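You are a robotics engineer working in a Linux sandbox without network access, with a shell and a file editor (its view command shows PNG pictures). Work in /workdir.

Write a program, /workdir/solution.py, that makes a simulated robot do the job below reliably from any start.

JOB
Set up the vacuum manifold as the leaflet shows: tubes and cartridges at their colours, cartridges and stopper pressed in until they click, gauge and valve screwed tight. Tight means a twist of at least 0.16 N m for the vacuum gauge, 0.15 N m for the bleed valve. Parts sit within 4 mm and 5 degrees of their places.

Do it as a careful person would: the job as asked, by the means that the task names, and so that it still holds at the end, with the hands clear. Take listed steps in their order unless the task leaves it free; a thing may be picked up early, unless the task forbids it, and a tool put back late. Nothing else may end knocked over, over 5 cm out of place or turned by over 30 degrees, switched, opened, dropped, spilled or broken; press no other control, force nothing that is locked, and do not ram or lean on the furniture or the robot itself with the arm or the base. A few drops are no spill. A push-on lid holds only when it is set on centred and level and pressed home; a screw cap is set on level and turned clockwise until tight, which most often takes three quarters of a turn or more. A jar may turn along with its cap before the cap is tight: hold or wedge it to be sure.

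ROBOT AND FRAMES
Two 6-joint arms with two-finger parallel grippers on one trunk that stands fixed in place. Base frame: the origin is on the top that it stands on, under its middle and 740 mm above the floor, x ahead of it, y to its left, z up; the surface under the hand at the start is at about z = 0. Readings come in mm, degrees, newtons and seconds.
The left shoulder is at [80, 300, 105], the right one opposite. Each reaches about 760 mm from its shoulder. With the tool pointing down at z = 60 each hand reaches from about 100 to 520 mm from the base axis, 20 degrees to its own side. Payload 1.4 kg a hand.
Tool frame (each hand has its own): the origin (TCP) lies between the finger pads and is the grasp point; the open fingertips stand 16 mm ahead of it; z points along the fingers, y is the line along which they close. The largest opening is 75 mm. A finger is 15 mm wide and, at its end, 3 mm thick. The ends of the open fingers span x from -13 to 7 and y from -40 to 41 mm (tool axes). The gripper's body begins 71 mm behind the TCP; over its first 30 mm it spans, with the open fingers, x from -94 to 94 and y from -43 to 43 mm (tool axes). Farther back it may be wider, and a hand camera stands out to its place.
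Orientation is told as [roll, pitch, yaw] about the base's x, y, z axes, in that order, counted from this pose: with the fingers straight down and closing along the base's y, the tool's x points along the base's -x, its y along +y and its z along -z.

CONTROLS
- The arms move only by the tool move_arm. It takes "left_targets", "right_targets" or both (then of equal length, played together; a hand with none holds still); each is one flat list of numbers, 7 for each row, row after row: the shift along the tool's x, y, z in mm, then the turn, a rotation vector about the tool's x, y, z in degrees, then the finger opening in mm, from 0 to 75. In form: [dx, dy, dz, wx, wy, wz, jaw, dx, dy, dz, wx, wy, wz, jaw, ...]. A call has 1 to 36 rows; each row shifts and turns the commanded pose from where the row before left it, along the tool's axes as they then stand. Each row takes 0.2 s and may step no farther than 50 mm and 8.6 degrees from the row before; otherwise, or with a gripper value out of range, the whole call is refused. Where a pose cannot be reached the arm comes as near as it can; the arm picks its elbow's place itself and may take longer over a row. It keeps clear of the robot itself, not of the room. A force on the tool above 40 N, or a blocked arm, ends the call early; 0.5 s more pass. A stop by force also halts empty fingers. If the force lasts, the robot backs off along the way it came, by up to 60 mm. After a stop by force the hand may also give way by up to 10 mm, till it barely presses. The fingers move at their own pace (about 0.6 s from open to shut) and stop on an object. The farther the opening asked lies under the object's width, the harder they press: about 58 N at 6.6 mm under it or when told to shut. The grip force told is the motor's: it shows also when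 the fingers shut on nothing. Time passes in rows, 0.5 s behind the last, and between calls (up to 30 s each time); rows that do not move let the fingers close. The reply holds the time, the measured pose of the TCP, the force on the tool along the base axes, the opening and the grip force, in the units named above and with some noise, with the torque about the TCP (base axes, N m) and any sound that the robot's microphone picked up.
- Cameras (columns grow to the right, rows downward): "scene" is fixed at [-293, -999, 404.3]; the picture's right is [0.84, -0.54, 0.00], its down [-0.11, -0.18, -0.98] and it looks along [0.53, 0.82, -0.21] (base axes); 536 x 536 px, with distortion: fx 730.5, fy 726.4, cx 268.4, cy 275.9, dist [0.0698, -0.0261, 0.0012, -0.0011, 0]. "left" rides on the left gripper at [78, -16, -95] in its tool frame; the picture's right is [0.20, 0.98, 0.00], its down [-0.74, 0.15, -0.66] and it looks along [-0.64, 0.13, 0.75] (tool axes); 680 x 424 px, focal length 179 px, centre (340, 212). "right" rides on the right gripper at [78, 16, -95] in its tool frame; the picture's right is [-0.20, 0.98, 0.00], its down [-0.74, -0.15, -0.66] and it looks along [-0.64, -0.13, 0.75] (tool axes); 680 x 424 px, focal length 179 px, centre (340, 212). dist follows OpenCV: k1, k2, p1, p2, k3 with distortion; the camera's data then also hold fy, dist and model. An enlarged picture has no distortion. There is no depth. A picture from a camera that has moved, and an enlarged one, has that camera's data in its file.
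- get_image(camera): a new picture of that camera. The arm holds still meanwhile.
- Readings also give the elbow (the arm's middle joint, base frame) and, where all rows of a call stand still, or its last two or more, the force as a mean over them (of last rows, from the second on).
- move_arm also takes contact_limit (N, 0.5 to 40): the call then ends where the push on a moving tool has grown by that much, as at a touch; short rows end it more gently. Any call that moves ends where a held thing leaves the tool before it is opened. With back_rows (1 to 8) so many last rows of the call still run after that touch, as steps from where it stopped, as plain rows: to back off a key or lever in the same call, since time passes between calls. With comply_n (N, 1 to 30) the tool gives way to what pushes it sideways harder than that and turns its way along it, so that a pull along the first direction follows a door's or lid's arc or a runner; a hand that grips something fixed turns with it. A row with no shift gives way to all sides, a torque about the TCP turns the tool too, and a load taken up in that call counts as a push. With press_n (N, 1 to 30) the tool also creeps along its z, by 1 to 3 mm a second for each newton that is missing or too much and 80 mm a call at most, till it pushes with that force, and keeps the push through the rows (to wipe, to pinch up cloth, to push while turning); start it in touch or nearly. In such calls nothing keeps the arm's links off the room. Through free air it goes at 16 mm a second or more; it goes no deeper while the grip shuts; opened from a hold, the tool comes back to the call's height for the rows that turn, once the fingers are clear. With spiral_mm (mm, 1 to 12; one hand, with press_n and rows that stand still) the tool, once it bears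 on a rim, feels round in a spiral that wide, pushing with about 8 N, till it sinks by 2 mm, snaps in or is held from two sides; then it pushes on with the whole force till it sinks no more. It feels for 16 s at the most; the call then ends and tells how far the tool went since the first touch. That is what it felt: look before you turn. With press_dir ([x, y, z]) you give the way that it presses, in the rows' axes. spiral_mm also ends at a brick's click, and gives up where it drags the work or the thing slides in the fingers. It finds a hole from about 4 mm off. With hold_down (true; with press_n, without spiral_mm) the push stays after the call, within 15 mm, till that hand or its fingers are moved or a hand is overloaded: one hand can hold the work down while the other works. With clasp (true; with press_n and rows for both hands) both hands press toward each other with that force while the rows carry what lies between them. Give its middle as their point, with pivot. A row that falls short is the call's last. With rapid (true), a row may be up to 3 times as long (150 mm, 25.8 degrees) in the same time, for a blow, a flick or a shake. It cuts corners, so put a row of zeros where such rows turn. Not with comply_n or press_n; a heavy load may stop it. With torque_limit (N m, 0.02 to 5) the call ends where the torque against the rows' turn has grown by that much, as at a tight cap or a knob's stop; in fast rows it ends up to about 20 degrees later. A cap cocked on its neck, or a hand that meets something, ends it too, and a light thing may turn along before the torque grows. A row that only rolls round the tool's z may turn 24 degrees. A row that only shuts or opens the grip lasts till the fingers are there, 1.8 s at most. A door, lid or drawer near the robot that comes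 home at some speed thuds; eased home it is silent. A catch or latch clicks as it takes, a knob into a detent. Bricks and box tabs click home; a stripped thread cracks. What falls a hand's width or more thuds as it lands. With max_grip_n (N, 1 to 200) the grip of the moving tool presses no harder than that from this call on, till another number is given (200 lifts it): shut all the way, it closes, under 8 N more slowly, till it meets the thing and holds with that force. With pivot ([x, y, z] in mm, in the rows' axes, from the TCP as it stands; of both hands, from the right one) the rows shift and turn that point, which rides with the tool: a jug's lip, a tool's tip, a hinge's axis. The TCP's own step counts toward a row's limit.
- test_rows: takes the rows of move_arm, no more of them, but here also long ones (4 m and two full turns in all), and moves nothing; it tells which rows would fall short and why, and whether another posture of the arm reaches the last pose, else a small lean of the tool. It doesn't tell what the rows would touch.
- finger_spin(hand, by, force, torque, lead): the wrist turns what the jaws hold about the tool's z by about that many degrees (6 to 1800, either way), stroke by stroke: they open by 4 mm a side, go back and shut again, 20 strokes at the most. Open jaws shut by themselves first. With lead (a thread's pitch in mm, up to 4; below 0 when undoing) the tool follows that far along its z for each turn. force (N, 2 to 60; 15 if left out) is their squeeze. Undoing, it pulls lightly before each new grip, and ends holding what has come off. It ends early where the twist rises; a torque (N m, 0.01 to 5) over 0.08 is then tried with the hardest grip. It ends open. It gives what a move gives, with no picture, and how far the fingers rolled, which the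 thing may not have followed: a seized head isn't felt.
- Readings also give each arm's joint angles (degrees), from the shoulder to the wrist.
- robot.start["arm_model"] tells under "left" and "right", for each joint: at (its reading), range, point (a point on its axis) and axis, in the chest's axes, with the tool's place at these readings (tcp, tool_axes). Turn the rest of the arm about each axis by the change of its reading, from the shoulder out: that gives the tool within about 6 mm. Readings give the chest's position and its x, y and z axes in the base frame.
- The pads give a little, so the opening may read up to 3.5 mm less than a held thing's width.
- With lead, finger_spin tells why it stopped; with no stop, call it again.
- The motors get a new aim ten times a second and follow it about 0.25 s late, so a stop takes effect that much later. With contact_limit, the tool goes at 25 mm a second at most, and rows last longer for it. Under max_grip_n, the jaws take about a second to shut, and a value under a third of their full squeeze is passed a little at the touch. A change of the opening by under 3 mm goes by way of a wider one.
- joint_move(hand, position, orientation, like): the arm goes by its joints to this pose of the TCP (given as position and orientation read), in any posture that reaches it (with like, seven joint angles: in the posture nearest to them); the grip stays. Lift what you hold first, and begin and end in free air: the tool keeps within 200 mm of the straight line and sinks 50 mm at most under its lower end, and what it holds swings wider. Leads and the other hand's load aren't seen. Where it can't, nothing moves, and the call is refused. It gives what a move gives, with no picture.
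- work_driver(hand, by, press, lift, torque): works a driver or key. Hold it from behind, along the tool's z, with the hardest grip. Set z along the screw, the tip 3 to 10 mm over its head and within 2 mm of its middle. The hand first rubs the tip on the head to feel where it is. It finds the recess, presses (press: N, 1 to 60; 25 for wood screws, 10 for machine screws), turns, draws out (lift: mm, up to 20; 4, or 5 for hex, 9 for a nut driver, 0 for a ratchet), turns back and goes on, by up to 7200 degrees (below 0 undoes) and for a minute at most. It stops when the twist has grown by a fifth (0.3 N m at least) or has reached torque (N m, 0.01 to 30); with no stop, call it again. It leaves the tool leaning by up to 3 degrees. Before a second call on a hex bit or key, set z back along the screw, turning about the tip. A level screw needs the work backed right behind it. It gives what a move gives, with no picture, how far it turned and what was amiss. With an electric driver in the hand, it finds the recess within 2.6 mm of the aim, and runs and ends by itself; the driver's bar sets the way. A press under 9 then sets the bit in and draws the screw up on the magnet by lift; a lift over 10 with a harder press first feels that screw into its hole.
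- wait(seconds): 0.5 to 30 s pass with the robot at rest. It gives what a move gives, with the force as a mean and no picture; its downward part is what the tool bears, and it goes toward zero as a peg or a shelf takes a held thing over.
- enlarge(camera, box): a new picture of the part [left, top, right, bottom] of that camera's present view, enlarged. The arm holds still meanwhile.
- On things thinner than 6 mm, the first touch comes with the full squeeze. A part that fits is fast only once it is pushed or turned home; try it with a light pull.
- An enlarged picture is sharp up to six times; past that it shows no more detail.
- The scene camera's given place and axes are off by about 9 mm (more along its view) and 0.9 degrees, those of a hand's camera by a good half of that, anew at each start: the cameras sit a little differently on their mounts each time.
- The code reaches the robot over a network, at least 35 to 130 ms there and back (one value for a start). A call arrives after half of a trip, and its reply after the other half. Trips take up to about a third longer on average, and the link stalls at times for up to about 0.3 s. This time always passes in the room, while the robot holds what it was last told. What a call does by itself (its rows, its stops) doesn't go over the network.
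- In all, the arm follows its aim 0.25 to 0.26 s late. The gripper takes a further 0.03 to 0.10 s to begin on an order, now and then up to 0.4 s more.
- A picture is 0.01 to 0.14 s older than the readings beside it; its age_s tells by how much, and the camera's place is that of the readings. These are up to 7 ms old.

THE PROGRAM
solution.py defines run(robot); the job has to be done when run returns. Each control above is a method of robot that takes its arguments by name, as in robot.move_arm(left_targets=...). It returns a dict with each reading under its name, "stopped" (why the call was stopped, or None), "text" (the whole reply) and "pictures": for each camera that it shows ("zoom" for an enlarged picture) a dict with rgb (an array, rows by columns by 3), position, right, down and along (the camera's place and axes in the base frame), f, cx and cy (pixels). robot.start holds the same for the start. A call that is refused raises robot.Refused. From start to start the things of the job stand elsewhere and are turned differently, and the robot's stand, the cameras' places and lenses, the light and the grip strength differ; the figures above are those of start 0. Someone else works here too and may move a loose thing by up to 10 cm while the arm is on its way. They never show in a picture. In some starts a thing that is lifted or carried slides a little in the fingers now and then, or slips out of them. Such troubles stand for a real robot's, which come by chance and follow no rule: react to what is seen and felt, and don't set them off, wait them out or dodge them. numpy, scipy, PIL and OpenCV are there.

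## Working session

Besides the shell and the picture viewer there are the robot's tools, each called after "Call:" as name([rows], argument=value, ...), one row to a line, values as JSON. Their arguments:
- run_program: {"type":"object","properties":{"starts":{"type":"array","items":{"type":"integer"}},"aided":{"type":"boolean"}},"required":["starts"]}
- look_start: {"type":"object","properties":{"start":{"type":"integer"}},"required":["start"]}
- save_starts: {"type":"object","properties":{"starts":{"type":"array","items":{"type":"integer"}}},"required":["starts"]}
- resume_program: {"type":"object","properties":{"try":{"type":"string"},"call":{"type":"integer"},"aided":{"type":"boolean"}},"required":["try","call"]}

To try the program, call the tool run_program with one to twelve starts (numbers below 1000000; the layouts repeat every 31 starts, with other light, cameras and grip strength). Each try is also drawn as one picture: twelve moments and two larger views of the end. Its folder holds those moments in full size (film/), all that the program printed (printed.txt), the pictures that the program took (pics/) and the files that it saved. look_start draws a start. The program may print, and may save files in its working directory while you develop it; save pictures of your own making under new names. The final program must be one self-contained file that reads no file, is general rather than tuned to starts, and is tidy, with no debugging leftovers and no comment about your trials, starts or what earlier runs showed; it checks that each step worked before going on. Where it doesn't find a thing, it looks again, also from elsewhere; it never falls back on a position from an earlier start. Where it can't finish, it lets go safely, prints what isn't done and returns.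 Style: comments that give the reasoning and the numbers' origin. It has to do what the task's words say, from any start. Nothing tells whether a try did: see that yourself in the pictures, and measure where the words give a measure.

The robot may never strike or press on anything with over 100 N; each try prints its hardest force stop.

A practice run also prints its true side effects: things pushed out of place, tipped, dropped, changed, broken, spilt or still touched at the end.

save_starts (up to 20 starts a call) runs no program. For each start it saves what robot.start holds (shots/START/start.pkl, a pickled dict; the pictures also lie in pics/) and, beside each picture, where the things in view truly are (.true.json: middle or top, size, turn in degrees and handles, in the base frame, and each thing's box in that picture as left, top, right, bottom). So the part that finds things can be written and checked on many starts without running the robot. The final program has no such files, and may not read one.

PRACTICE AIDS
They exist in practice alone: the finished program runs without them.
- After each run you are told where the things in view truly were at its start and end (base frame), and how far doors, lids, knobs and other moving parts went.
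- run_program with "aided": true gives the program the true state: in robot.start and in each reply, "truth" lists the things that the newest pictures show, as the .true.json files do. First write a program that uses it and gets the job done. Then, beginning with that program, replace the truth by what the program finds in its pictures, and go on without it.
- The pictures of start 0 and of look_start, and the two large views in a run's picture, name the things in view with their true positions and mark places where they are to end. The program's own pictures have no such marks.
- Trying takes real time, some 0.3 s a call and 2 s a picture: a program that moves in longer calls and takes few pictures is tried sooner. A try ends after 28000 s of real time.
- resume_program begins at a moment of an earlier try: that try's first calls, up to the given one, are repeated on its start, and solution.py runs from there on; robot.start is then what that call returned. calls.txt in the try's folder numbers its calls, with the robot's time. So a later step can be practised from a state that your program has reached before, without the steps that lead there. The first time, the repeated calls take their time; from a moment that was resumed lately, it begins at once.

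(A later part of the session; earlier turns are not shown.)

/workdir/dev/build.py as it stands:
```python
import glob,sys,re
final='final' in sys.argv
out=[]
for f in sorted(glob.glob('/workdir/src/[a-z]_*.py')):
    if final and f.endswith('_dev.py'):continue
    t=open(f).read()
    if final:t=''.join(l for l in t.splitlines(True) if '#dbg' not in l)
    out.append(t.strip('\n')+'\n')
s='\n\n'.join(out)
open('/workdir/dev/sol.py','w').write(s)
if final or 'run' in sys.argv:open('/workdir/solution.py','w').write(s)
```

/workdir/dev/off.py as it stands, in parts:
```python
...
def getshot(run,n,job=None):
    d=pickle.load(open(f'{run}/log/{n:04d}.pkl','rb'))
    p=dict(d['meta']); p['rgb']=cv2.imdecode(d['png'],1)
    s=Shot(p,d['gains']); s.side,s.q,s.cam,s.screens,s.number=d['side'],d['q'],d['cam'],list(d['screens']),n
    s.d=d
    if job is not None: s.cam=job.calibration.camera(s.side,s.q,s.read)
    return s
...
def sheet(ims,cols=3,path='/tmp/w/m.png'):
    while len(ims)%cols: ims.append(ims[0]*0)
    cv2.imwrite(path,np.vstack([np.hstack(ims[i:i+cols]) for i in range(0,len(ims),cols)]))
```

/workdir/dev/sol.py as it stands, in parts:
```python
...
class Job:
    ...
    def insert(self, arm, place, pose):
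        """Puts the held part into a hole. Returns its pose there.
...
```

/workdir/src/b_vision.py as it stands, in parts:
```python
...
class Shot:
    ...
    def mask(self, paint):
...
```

```bash
cd /workdir; cat src/f_arm.py
```

```text
# ---------------------------------------------------------------------------------------------
# An arm: its readings, its pictures and its moves

PARK = vec(-10, -30, 95, 70, 90, 0)  # drawn in and high, over the robot's own foot
ASIDES = PARK + np.outer((-35, -50, -20, -65, 0, 25), (1, 0, 0, 0, 0, 0))  # the same, swung outward; the best first
BERTH = 30.0  # the robot itself keeps a hand about so far from the other arm's elbow
JOINT_REACH = vec(6, 6, 6, 4.5, 3.5, 2.5)  # about how many mm the hand moves for a degree of each joint
STIFFNESS = vec(80, 80, 80, 10, 10, 10)  # of the joints, N m per radian
ROOMY = 20.0  # clearance on the way: the arm trails its command and cuts corners by about 10 mm
OVERHEAD = 112.0  # a loose thing may be where it was not seen; the tallest, a tube in its stand, has 104 mm


class Trouble(Exception):
    """A step did not go as it should."""


class Lost(Trouble):
    """A thing is not where it should be."""

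    def __init__(self, thing, why, dropped=False):
        super().__init__(f"the {thing.name} {why}")
        self.thing, self.dropped = thing, dropped


class Arm:
    def __init__(self, robot, name, room, calibration):
        self.robot, self.name, self.room, self.calibration = robot, name, room, calibration
        self.side, self.other = (1 if name == "left" else -1), None
        self.crowded = False  # whether the other arm has been in its way
        self.clicked = False  # whether a click has been heard since this was last cleared
        self.take(robot.start)
        self.command, self.bias, self.jaw = self.read, EYE, min(75.0, self.width)
        self.certainty = np.zeros((6, 6))  # how well the commanded pose is known; a stop leaves it unknown
        self.aside = PARK  # where it waits while the other arm works
        self.held = self.choice = None  # the thing in the hand, and the grip that was chosen for it
        self.grip, self.grips = None, []  # its pose in the tool frame, and the single measures of that
        self.closed = 0.0  # the opening at which the fingers met it
        self.mount = self.eye = nominal_camera(self.side)  # the camera's pose in the tool frame: as told, as measured
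        self.random = np.random.default_rng(0)
        # The gripper's grey body fills the bottom of each picture and tells the camera's colour cast.
        grey = robot.start["pictures"][name]["rgb"][340:415, 305:375].reshape(-1, 3).mean(0) + 1
        self.gains = grey.mean() / grey

    def take(self, reply):
        angles = Rotation.from_euler("xyz", reply[self.name + "_orientation"], degrees=True)
        self.read = frame(angles.as_matrix(), reply[self.name + "_position"]) @ TOOL_DOWN
        self.q = np.delete(reply[self.name + "_joint angles"], 2)
        self.width, self.squeeze = reply[self.name + "_width"], reply[self.name + "_grasp_force"]
        self.clicked |= any("snap" in line or "click" in line for line in reply["text"].splitlines() if "heard" in line)
        self.force, self.torque = (np.array(reply[self.name + k]) for k in ("_contact_force", "_ft_torque"))

    @property
    def tip(self):
        """From the tool frame that the readings go by to that of the real fingers."""
        return self.mount @ exp6(self.calibration.terms[self.side][MOUNT]) @ inv(self.eye)

    @property
    def tool(self):
        """Where the fingers truly are."""
        return correction(self.side, self.calibration.terms[self.side], self.q) @ self.read @ self.tip

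    @property
    def posture(self):
        """The joint angles that truly go with that pose."""
        q = inverse(self.side, self.tool)
        return self.q if np.isnan(q).any() else q

    def as_read(self, poses):
        """What the readings will be when the fingers are at these poses."""
        read = wanted = poses @ inv(self.tip)
        for _ in range(2):
            q = inverse(self.side, read)
            q = np.where(np.isnan(q), vec(0, 70, 16, 40, 90, 0), q)
            read = inv(correction(self.side, self.calibration.terms[self.side], q)) @ wanted
        return read

    # Pictures

    def develop(self, picture):
        shot = Shot(picture, self.gains)
        shot.side, shot.q = self.side, self.q
        shot.read[:3, 3] = put(self.read, self.mount[:3, 3])  # the place that comes with it is a little off
        shot.screens = [hull(put(inv(self.eye), piece)) for piece in hand_pieces(self.width)]
        shot.cam = self.calibration.camera(self.side, shot.q, shot.read)
        self.log(shot, picture)  #dbg
        return shot

    def robot_mask(self, shot):
        """Where the robot itself shows in a picture."""
        bulk = TRUNK[:-1] + arm_bulk(self.side, self.q, 0)[:3] + arm_bulk(-self.side, self.other.q, 0)[:7]
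        pieces = MAST + [put(self.tool, piece) for piece in hand_pieces(self.width + 4)]
        pieces.append(put(self.tool, corners((-96, -50, -110), (14, 50, -50))))
        return silhouette(shot, pieces + [put(place, corners(-half, half)) for place, half, _ in bulk],
                          int(shot.f / 25))

    def picture(self, box=None):
        if box is None:
            return self.develop(self.robot.get_image(camera=self.name)["pictures"][self.name])
        return self.develop(self.robot.enlarge(camera=self.name, box=[int(v) for v in box])["pictures"]["zoom"])

    def pixels(self, points):
        """Where points fall in the plain picture, and which are in front of the camera."""
        local = put(inv(self.tool @ self.eye), points)
        return (340, 212) + 179.3 * local[:, :2] / np.maximum(local[:, 2:], 1), local[:, 2] > 20

    def zoom(self, points, slack=8.0):
        """The largest picture, up to 4 px a mm, that holds the points with some mm of slack around them."""
        points = np.asarray(points, float)
        least = max(1 / 6, 179.3 / 4 / max(60, np.median(put(inv(self.tool @ self.eye), points)[:, 2])))
        uv, ahead = self.pixels((points[:, None] + slack * np.vstack([np.eye(3), -np.eye(3)])).reshape(-1, 3))
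        uv = np.clip(uv[ahead] if ahead.any() else uv, 0, (680, 424))
        full = vec(680, 424)
        size = np.floor(full * np.clip((np.ptp(uv, axis=0) / full).max(), least, 1))
        corner = np.clip(np.rint((uv.min(0) + uv.max(0) - size) / 2), 0, full - size)
        return self.picture([*corner, *(corner + size)])

    def find_fingers(self):
        """Measures where the camera sits relative to the open fingers. Returns whether it worked."""
        shot, model = self.picture((204, 127, 476, 297)), finger_model(self.side)
        shot.cam, shot.screens = EYE, []
        tries = sorted((shifted(model, shot, slide(0, 0, z), 55) for z in range(-18, 19, 3)), key=lambda t: -t[0])
        fit = max((refine(model, [shot], pose, EYE, sigmas(6, 6, 7, 0.2, 0.2, 0.3)) for _, pose in tries[:3]),
                  key=lambda f: f.good)
        say(self.name, "fingers", round(fit.good, 2), fit.pose[:3, 3].round(1))  #dbg
        if fit.good > 0.75:
            self.eye = nominal_camera(self.side) @ inv(fit.pose)
        return fit.good > 0.75

    # Clearance and paths

    def clearance(self, poses, opening, load=None, ignore=(), q=None, alone=False):
        """Least clearance of the arm at each tool pose, with load: points that it carries.

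        Alone, it reckons with the other arm standing aside.
        """
        q = np.nan_to_num(inverse(self.side, poses)) if q is None else q
        frames = links(self.side, q)
        points, radii = hand_balls(self.side, opening)
        if load is not None:
            points, radii = np.vstack([points, load]), np.r_[radii, np.zeros(len(load))]
        hand = put(poses, points)
        own = bulk_distance((hand @ frames[1][:, :3, :3] + inv(frames[1])[:, None, :3, 3]).reshape(-1, 3),
                            np.tile(radii, len(q)), [(slide(0, 0, 140), vec(34, 34, 140), 34.0)])
        arm = np.stack([put(frames[k], centre) for k, centre, _ in ARM_BALLS], 1)
        radii = np.r_[radii, [r for _, _, r in ARM_BALLS]]
        other = self.other.aside if alone else self.other.posture
        extra = TRUNK + FEET + arm_bulk(-self.side, other, self.other.width, BERTH)
        gaps = self.room.distance(np.concatenate([hand, arm], 1).reshape(-1, 3), np.tile(radii, len(q)),
                                  (self.held, *ignore), extra).reshape(len(q), -1)
        gaps[:, -len(ARM_BALLS)] += 2 * ROOMY  # the upper arm starts at its own column
        return np.minimum(gaps.min(1), own.reshape(len(q), -1).min(1) + 5)

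    def lowest(self, poses, opening, load=None):
        """Height of the lowest point of the hand and its load."""
        points, radii = hand_balls(self.side, opening)
        low = (put(poses, points)[..., 2] - radii).min(-1)
        return low if load is None else np.minimum(low, put(poses, load)[..., 2].min(-1))

    @property
    def load(self):
        return None if self.held is None else put(self.grip, shell(self.held.model))

    def route(self, goal):
        """Joint angles of a clear way to the goal, by a search among raised and random postures."""
        start, load = self.posture, self.load

        def length(a, b):
            return norm((a - b) * JOINT_REACH, axis=-1)

        def room_at(q):
            poses = forward(self.side, q)
            gaps = np.minimum(self.clearance(poses, self.width, load, q=q), ROOMY + 3 * margin(q))
            if self.held is not None and self.held.kind in ("rack", "lid"):  # carried about level
                gaps[(poses @ self.grip)[:, 2, 2] < 0.85] = -1
            return np.c_[gaps, self.lowest(poses, self.width, load)]

        ends = room_at(np.array([start, goal]))
        ends -= np.c_[(1.5, 1.5), 1.5 + 0.12 * ends[:, 1]]

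        def free(q, roomy):
            """Near the ends of the way there may be as little room as at the ends themselves."""
            growth = vec(0.12, 0.25) * (roomy / ROOMY) ** 1.5
            near = [np.maximum(end + length(q, at)[:, None] * growth, np.minimum(end + length(q, at)[:, None] / 3, 3.5))
                    for end, at in zip(ends, (start, goal))]
            return (room_at(q) >= np.minimum(np.minimum(*near), (roomy, OVERHEAD * roomy / ROOMY))).all(1)

        def clear(a, b, roomy):
            return free(np.linspace(a, b, 3 + int(length(a, b) / 14)), roomy).all()

        if clear(start, goal, ROOMY):
            return np.array([start, goal])
        for roomy, count in ((ROOMY, 60), (ROOMY, 200), (0.65 * ROOMY, 300), (0.4 * ROOMY, 400)):
            nodes = self.postures(start, goal, count)
            nodes = np.vstack([start, goal, nodes[free(nodes, roomy)]])
            cost = length(nodes[:, None], nodes) + 40
            heap, reached, checks = [(0.0, 0.0, 0, 0)], {}, 0
            while heap and 1 not in reached and checks < 5 * count:
                _, spent, node, parent = heapq.heappop(heap)
                checks += node not in reached
                if node not in reached and (node == 0 or clear(nodes[parent], nodes[node], roomy)):
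                    reached[node] = parent
                    for k in {1, *np.argsort(cost[node])[:25]} - set(reached):
                        heapq.heappush(heap, (spent + cost[node, k] + 1.6 * cost[k, 1] * (k != 1),
                                              spent + cost[node, k], k, node))
            if 1 in reached:
                path = [1]
                while path[-1]:
                    path.append(reached[path[-1]])
                return nodes[path[::-1]]
        raise Trouble(f"the {self.name} arm has no clear way")

    def postures(self, start, goal, count):
        """Postures on the way between two, with the hand raised, drawn in and tilted by random amounts."""
        r = self.random.uniform(size=(6, 3 * count))
        share = np.clip(r[0] * 2 - 0.5, 0, 1)[:, None]
        poses = forward(self.side, start + share * (goal - start))
        out = unit((poses[:, :3, 3] - arm_base(self.side)) * (1, 1, 0))
        poses[:, :3, 3] += r[1, :, None] * (260 * r[2, :, None] * Z - 170 * (r[3, :, None] - 0.25) * out)
        tilt = np.cross(out, Z) * np.radians(55 * r[1] * (r[4] - 0.3))[:, None]
        poses[:, :3, :3] = Rotation.from_rotvec(tilt).as_matrix() @ poses[:, :3, :3]
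        q = inverse(self.side, poses)
        # Some more lie around the parking posture, and some close around the ends.
        noise, parked, close = self.random.normal(size=q.shape), r[5] < 0.15, r[5] > 0.75
        q[parked] = (PARK + noise * (35, 15, 15, 15, 25, 40))[parked]
        q[close] = (np.where(share < 0.5, start, goal) + noise * (15 + 70 * r[1, :, None]) / JOINT_REACH)[close]
        return q[margin(q) > 4][:count]

    # Moves

    def send(self, commands, **options):
        """Plays commanded poses as rows. Returns the reply of the last call."""
        q = inverse(self.side, np.array(commands))
        inside = np.clip(q, JOINT_LOW, JOINT_HIGH)  # the joints' errors can take a command past a limit
        commands = np.where((abs(inside - q) > 0).any(1)[:, None, None], forward(self.side, inside), commands)
        commands = np.concatenate([[self.command], commands])
        gaps, twists = distance(commands[:-1], commands[1:])
        commands = np.concatenate([between(a, b, 1 + int(max(gap / 48, twist / 8.3)))  # a row's limits
                                   for a, b, gap, twist in zip(commands, commands[1:], gaps, twists)])
        steps = log6(inv(np.concatenate([[self.command], commands[:-1]])) @ commands)
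        rows = np.c_[steps[:, :3], np.degrees(steps[:, 3:]), np.full(len(steps), self.jaw)]
        for first in range(0, len(rows), 36):
            reply = self.robot.move_arm(**{self.name + "_targets": rows[first:first + 36].ravel().tolist()}, **options)
            self.take(reply)
            self.other.take(reply)
            self.command = commands[:first + 36][-1]
            self.note(reply, options)  #dbg
            if "out of reach" in reply["text"]:
                reply = {**reply, "stopped": reply["stopped"] or "out of reach"}
                self.crowded = "other arm" in reply["text"]
            if reply["stopped"]:
                self.command, self.bias, self.certainty = self.read, EYE, np.zeros((6, 6))
                break
        if self.held is not None:
            self.held.pose = self.tool @ self.grip
            if "left the tool" in (reply["stopped"] or "") or self.width < self.closed / 2 or self.squeeze < 4:
                self.feel_hold()
        return reply

    def feel_hold(self):
        """After a slip, lets the fingers close on what is left between them, and tells by their opening what that is."""
        thing = self.held
        self.take(self.robot.move_arm(**{self.name + "_targets": [0.0] * 7 * 6}))
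        say("   felt", self.width, "of", self.closed, "grip", self.squeeze)  #dbg
        if self.width < 2.0:
            self.held = None
            raise Lost(thing, "slipped out of the fingers", dropped=True)
        if self.width < self.closed - 3.5:  # by a thinner part of it
            self.choice, self.closed = self.choice.at(self.grip), self.width
            self.choice.makeshift = True
            raise Trouble(f"the {thing.name} has slid in the fingers")

    def follow(self, poses, speed, still=0, **options):
        """Runs along closely spaced true poses at up to speed mm a row, easing in and out."""
        commands = np.concatenate([[self.command], self.as_read(poses) @ self.bias])
        gap, twist = distance(commands[:-1], commands[1:])
        course = np.r_[0, np.cumsum(np.maximum(gap / speed, twist / np.minimum(7.0, speed / 3)) + 1e-9)]
        marks = [0.0]
        while marks[-1] < course[-1]:
            ease = 0.35 + 0.6 * min(marks[-1], course[-1] - marks[-1]) if np.max(speed) > 10 else 1
            marks.append(marks[-1] + min(1, ease))
        at = np.interp(vec(*marks[1:]) * course[-1] / marks[-1], course, np.arange(len(course)))
        i = np.minimum(at.astype(int), len(commands) - 2)
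        rows = commands[i] @ exp6(log6(inv(commands[i]) @ commands[i + 1]) * (at - i)[:, None])
        return self.send(list(rows) + [rows[-1]] * still, **options)

    def line(self, goal, speed=12.0, **options):
        """Straight to a true pose. It is mostly the way back, on which what made up for the lag would add to it."""
        start, self.bias = self.tool, EYE
        return self.follow(between(start, goal, 1 + int(distance(start, goal)[0] / 25)), speed, **options)

    def travel(self, goal):
        """To a true pose or to joint angles, around everything."""
        q = goal if goal.ndim == 1 else inverse(self.side, goal)
        if margin(q) < 0:
            raise Trouble(f"the {self.name} arm cannot reach there")
        for _ in range(3):
            path = self.route(q)
            dense = np.vstack([np.linspace(a, b, 2 + int(abs(a - b).max() / 2))[1:] for a, b in zip(path, path[1:])])
            poses = forward(self.side, dense)
            gaps = self.clearance(poses, self.width, self.load, q=dense)
            roomy = np.flatnonzero(gaps > 9)
            if not len(roomy):
                return self.edge(poses)
            self.edge(poses[:roomy[0]])
            self.bias, main = EYE, slice(roomy[0], roomy[-1] + 1)
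            # The faster it goes, the more it cuts corners.
            reply = self.follow(poses[main], np.clip(2 * ndimage.minimum_filter1d(gaps, 5)[main], 8, 40), still=2)
            if reply["stopped"] and (reply["stopped"] != "out of reach" or self.crowded):
                break
            if not reply["stopped"]:
                self.locate_command()
                if distance(self.tool, poses[roomy[-1]])[0] < 22:
                    if main.stop < len(poses) or self.held is not None and self.held.kind in LANDMARKS:  # these sag
                        self.make_up(poses[roomy[-1]], 0.6)
                    return self.edge(poses[main.stop:])
        raise Trouble(f"the {self.name} arm was stopped on its way: {reply['stopped']}")

    def edge(self, poses):
        """Goes along a tight stretch of a way in steps of about 15 mm, each making up for the lag of the last."""
        gaps, twists = distance(np.concatenate([[self.tool], poses])[:-1], poses) if len(poses) else (0, 0)
        counts = np.cumsum(np.maximum(gaps, 2.5 * twists)) // 15
        for pose in poses[np.diff(counts, append=np.inf)[:len(poses)] > 0]:
            if norm(self.step(pose)) > 20:
                raise Trouble(f"something holds the {self.name} hand back")
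            self.make_up(pose, 0.6)

    def choose_aside(self):
        """Chooses where to wait: clear of the walls and, if it has been in the other's way, farthest from that hand."""
        worth = np.minimum(self.clearance(forward(self.side, ASIDES), 75), ROOMY + 10)
        if self.other.crowded:
            worth += norm(links(self.side, ASIDES)[2][:, :3, 3] - self.other.tool[:3, 3], axis=1) / 10
        self.aside, self.other.crowded = ASIDES[worth.argmax()], False

    def stand_aside(self):
        if abs(self.posture - self.aside).max() > 5:
            self.travel(self.aside)

    def locate_command(self):
        """The rows are relative to a pose that is never told; each rest in free air shows it to 4 mm and 0.7 degrees."""
        if self.held is None or self.held.kind not in LANDMARKS or not self.certainty.any():
            lag = sigmas(4, 4, 4, 0.7, 0.7, 0.7)
            rows, gaps = adjoint(inv(self.command)) / lag[:, None], log6(inv(self.command) @ self.read) / lag
            say("   command off", gaps[:3] * 4) if norm(gaps[:3]) > 2.5 else None  #dbg
            self.certainty = 0.9 * self.certainty + rows.T @ rows
            self.command = exp6(np.linalg.solve(self.certainty, rows.T @ gaps)) @ self.command

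    def make_up(self, pose, share=0.8):
        """Lets the next moves make up for a share of the tool's lag behind that pose."""
        self.bias = exp6(share * log6(inv(self.tool) @ pose)) @ self.bias

    def step(self, pose):
        """A short move to a true pose. Returns by how much the held thing's tip, or the tool, misses its place."""
        aim = self.as_read(pose) @ self.bias
        gap, twist = distance(self.command, aim)
        reply = self.send(between(self.command, aim, 1 + int(max(gap / 6, twist / 3))))
        if reply["stopped"]:
            raise Trouble(f"the {self.name} arm was stopped: {reply['stopped']}")
        tip = np.zeros(3) if self.held is None else self.grip[:3, 3]
        say("      step", put(self.tool, tip) - put(pose, tip))  #dbg
        return put(self.tool, tip) - put(pose, tip)

    def creep(self, poses):
        """Steps through true poses in free air. Returns the last miss.

        Friction makes the tool lag by up to a centimetre, but steadily while it goes one way: each step
        makes up for the lag that the steps before have shown.
        """
        for k, pose in enumerate(poses):
            miss = self.step(pose)
            if norm(miss) > (16, 11, 7)[min(k, 2)]:
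                raise Trouble(f"something holds the {self.name} hand back")
            self.make_up(pose)
        return miss

    def jaws(self, opening, **options):
        self.jaw = float(np.clip(opening, 0, 75))
        return self.send([self.command] * 2, **options)

    def retreat(self):
        """Draws the empty hand out of close quarters: along the fingers or upward, whichever has more room."""
        tool = self.tool
        ways = np.array([between(tool, slide(0, 0, up) @ tool @ slide(0, 0, -back), 5)
                         for up, back in ((0, 40), (20, 20), (40, 0), (0, 20))])
        gaps = self.clearance(ways.reshape(-1, 4, 4), self.width).reshape(4, 5)
        worth = np.where(margin(inverse(self.side, ways)).min(1) > 0, np.minimum(gaps, 12).sum(1) + (9, 0, 0, 0), -999)
        if self.clearance(tool[None], self.width)[0] < ROOMY and worth.max() > -999:
            self.line(ways[worth.argmax(), -1])

    def spin(self, pose):
        """By how much the hand is turned about the axis of a thing that it holds at that pose."""
        return heading((inv(pose) @ self.tool @ self.grip)[:3, 0])

    def swing(self, pose, angle, height, still=0, **options):
        """Brings the fingers to the opening last set, then turns the hand about that axis to the angle."""
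        now = self.spin(pose)
        spins = np.r_[np.linspace(now, angle, 2 + int(abs(angle - now) / 7))[1:], [angle] * still]
        rows = self.as_read(slide(0, 0, height) @ pose @ turn(Z, spins) @ inv(self.grip)) @ self.bias
        return self.send([self.command, *rows], **options)

    def braced(self, poses, force):
        """Commands with which the soft joints hold the tool at true poses while the held thing pushes down."""
        reads = self.as_read(poses) @ self.bias
        q, tip = inverse(self.side, reads), put(reads, self.grip[:3, 3])
        torques = np.stack([(np.cross(tip - f[..., :3, 3], -force * Z / 1000) * (f[..., :3, :3] @ axis)).sum(-1)
                            for f, axis in zip(links(self.side, q), joint_axes(self.side))], -1)
        return forward(self.side, q + np.degrees(torques / STIFFNESS))

    def push(self, pose, force):
        """Pushes the held thing down with about that force. Returns by how much its tip misses its place."""
        aim = self.braced(pose, force)
        gap, twist = distance(self.command, aim)
        self.send(between(self.command, aim, 1 + int(max(gap / 3, twist / 1.5))))
        say("      push", force, (self.tool @ self.grip - pose @ self.grip)[:3, 3], self.force, self.clicked)  #dbg
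        return (self.tool @ self.grip - pose @ self.grip)[:3, 3]
```

```bash
cd /workdir; python3 dev/build.py; for r in 028_start10 028_start14 028_start18; do ls runs/$r | tr '\n' ' ' | cut -c1-300; echo; ls runs/$r/log | wc -l; done; cat > /tmp/w/t1.py <<'EOF'
import sys; sys.path.insert(0,'/workdir/dev')
from off import *
ims=[]
for run in ('028_start10','028_start14','028_start18'):
    R='/workdir/runs/'+run
    names=sorted(os.listdir(R+'/fit'))
    pick=[[n for n in names if 'block' in n][-1],[n for n in names if n.endswith('_lid.jpg')][-25]]
    for n in pick:
        try: s=getshot(R,int(n[:4]))
        except Exception as e: print(e); continue
        a=np.ascontiguousarray(s.rgb[...,::-1]); b=a.copy()
        b[s.mask('black')]=(0,0,255); b[s.mask('white')]=(0,255,0)
        ims+= [cv2.resize(a,(480,300)),cv2.resize(b,(480,300))]
sheet(ims,4)
EOF
python3 /tmp/w/t1.py; sed -n 135,330p src/b_vision.py | grep -n "def paint_score" -A22
```

```text
c1007.pkl c1035.pkl c1064.pkl c1094.pkl c1098.pkl c1102.pkl c1106.pkl c1110.pkl c1114.pkl c1118.pkl c233.pkl c271.pkl c303.pkl c334.pkl c448.pkl c520.pkl c548.pkl c562.pkl c579.pkl c607.pkl c623.pkl c640.pkl c668.pkl c682.pkl c696.pkl c713.pkl c740.pkl c754.pkl c823.pkl c842.pkl c886.pkl c918.pkl c9

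321
c1015.pkl c1041.pkl c229.pkl c260.pkl c290.pkl c321.pkl c431.pkl c448.pkl c475.pkl c547.pkl c559.pkl c568.pkl c587.pkl c614.pkl c628.pkl c642.pkl c652.pkl c671.pkl c698.pkl c712.pkl c742.pkl c772.pkl c786.pkl c805.pkl c833.pkl c847.pkl c857.pkl c877.pkl c904.pkl c919.pkl c933.pkl c960.pkl c988.pkl c

342
c1021.pkl c201.pkl c232.pkl c263.pkl c294.pkl c402.pkl c555.pkl c575.pkl c604.pkl c618.pkl c636.pkl c664.pkl c691.pkl c705.pkl c722.pkl c749.pkl c763.pkl c770.pkl c798.pkl c812.pkl c826.pkl c844.pkl c871.pkl c885.pkl c899.pkl c913.pkl c940.pkl c967.pkl c994.pkl calls.txt film.png fit found.pkl lid.p

381
183:def paint_score(model, shot, poses):
184-    """For each pose, how well the spots of the model that face the camera show their paints (0..1)."""
185-    total = weights = 0
186-    for points, normals, paint, weight in model.paints:
187-        world = put(poses, points)
188-        facing = (unit(shot.cam[:3, 3] - world) * (put(poses, points + normals) - world)).sum(-1)
189-        seen = shot.sees(world.reshape(-1, 3)).reshape(world.shape[:-1]) & ((facing > 0.2) | ~normals.any(1))
190-        total = total + weight * (shot.sample(shot.mask(paint), shot.project(world)) & seen).sum(-1) / np.maximum(
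191-            seen.sum(-1), 3)
192-        weights = weights + weight * np.minimum(seen.sum(-1) / 3, 1)
193-    return total / np.maximum(weights, 1.5)
```

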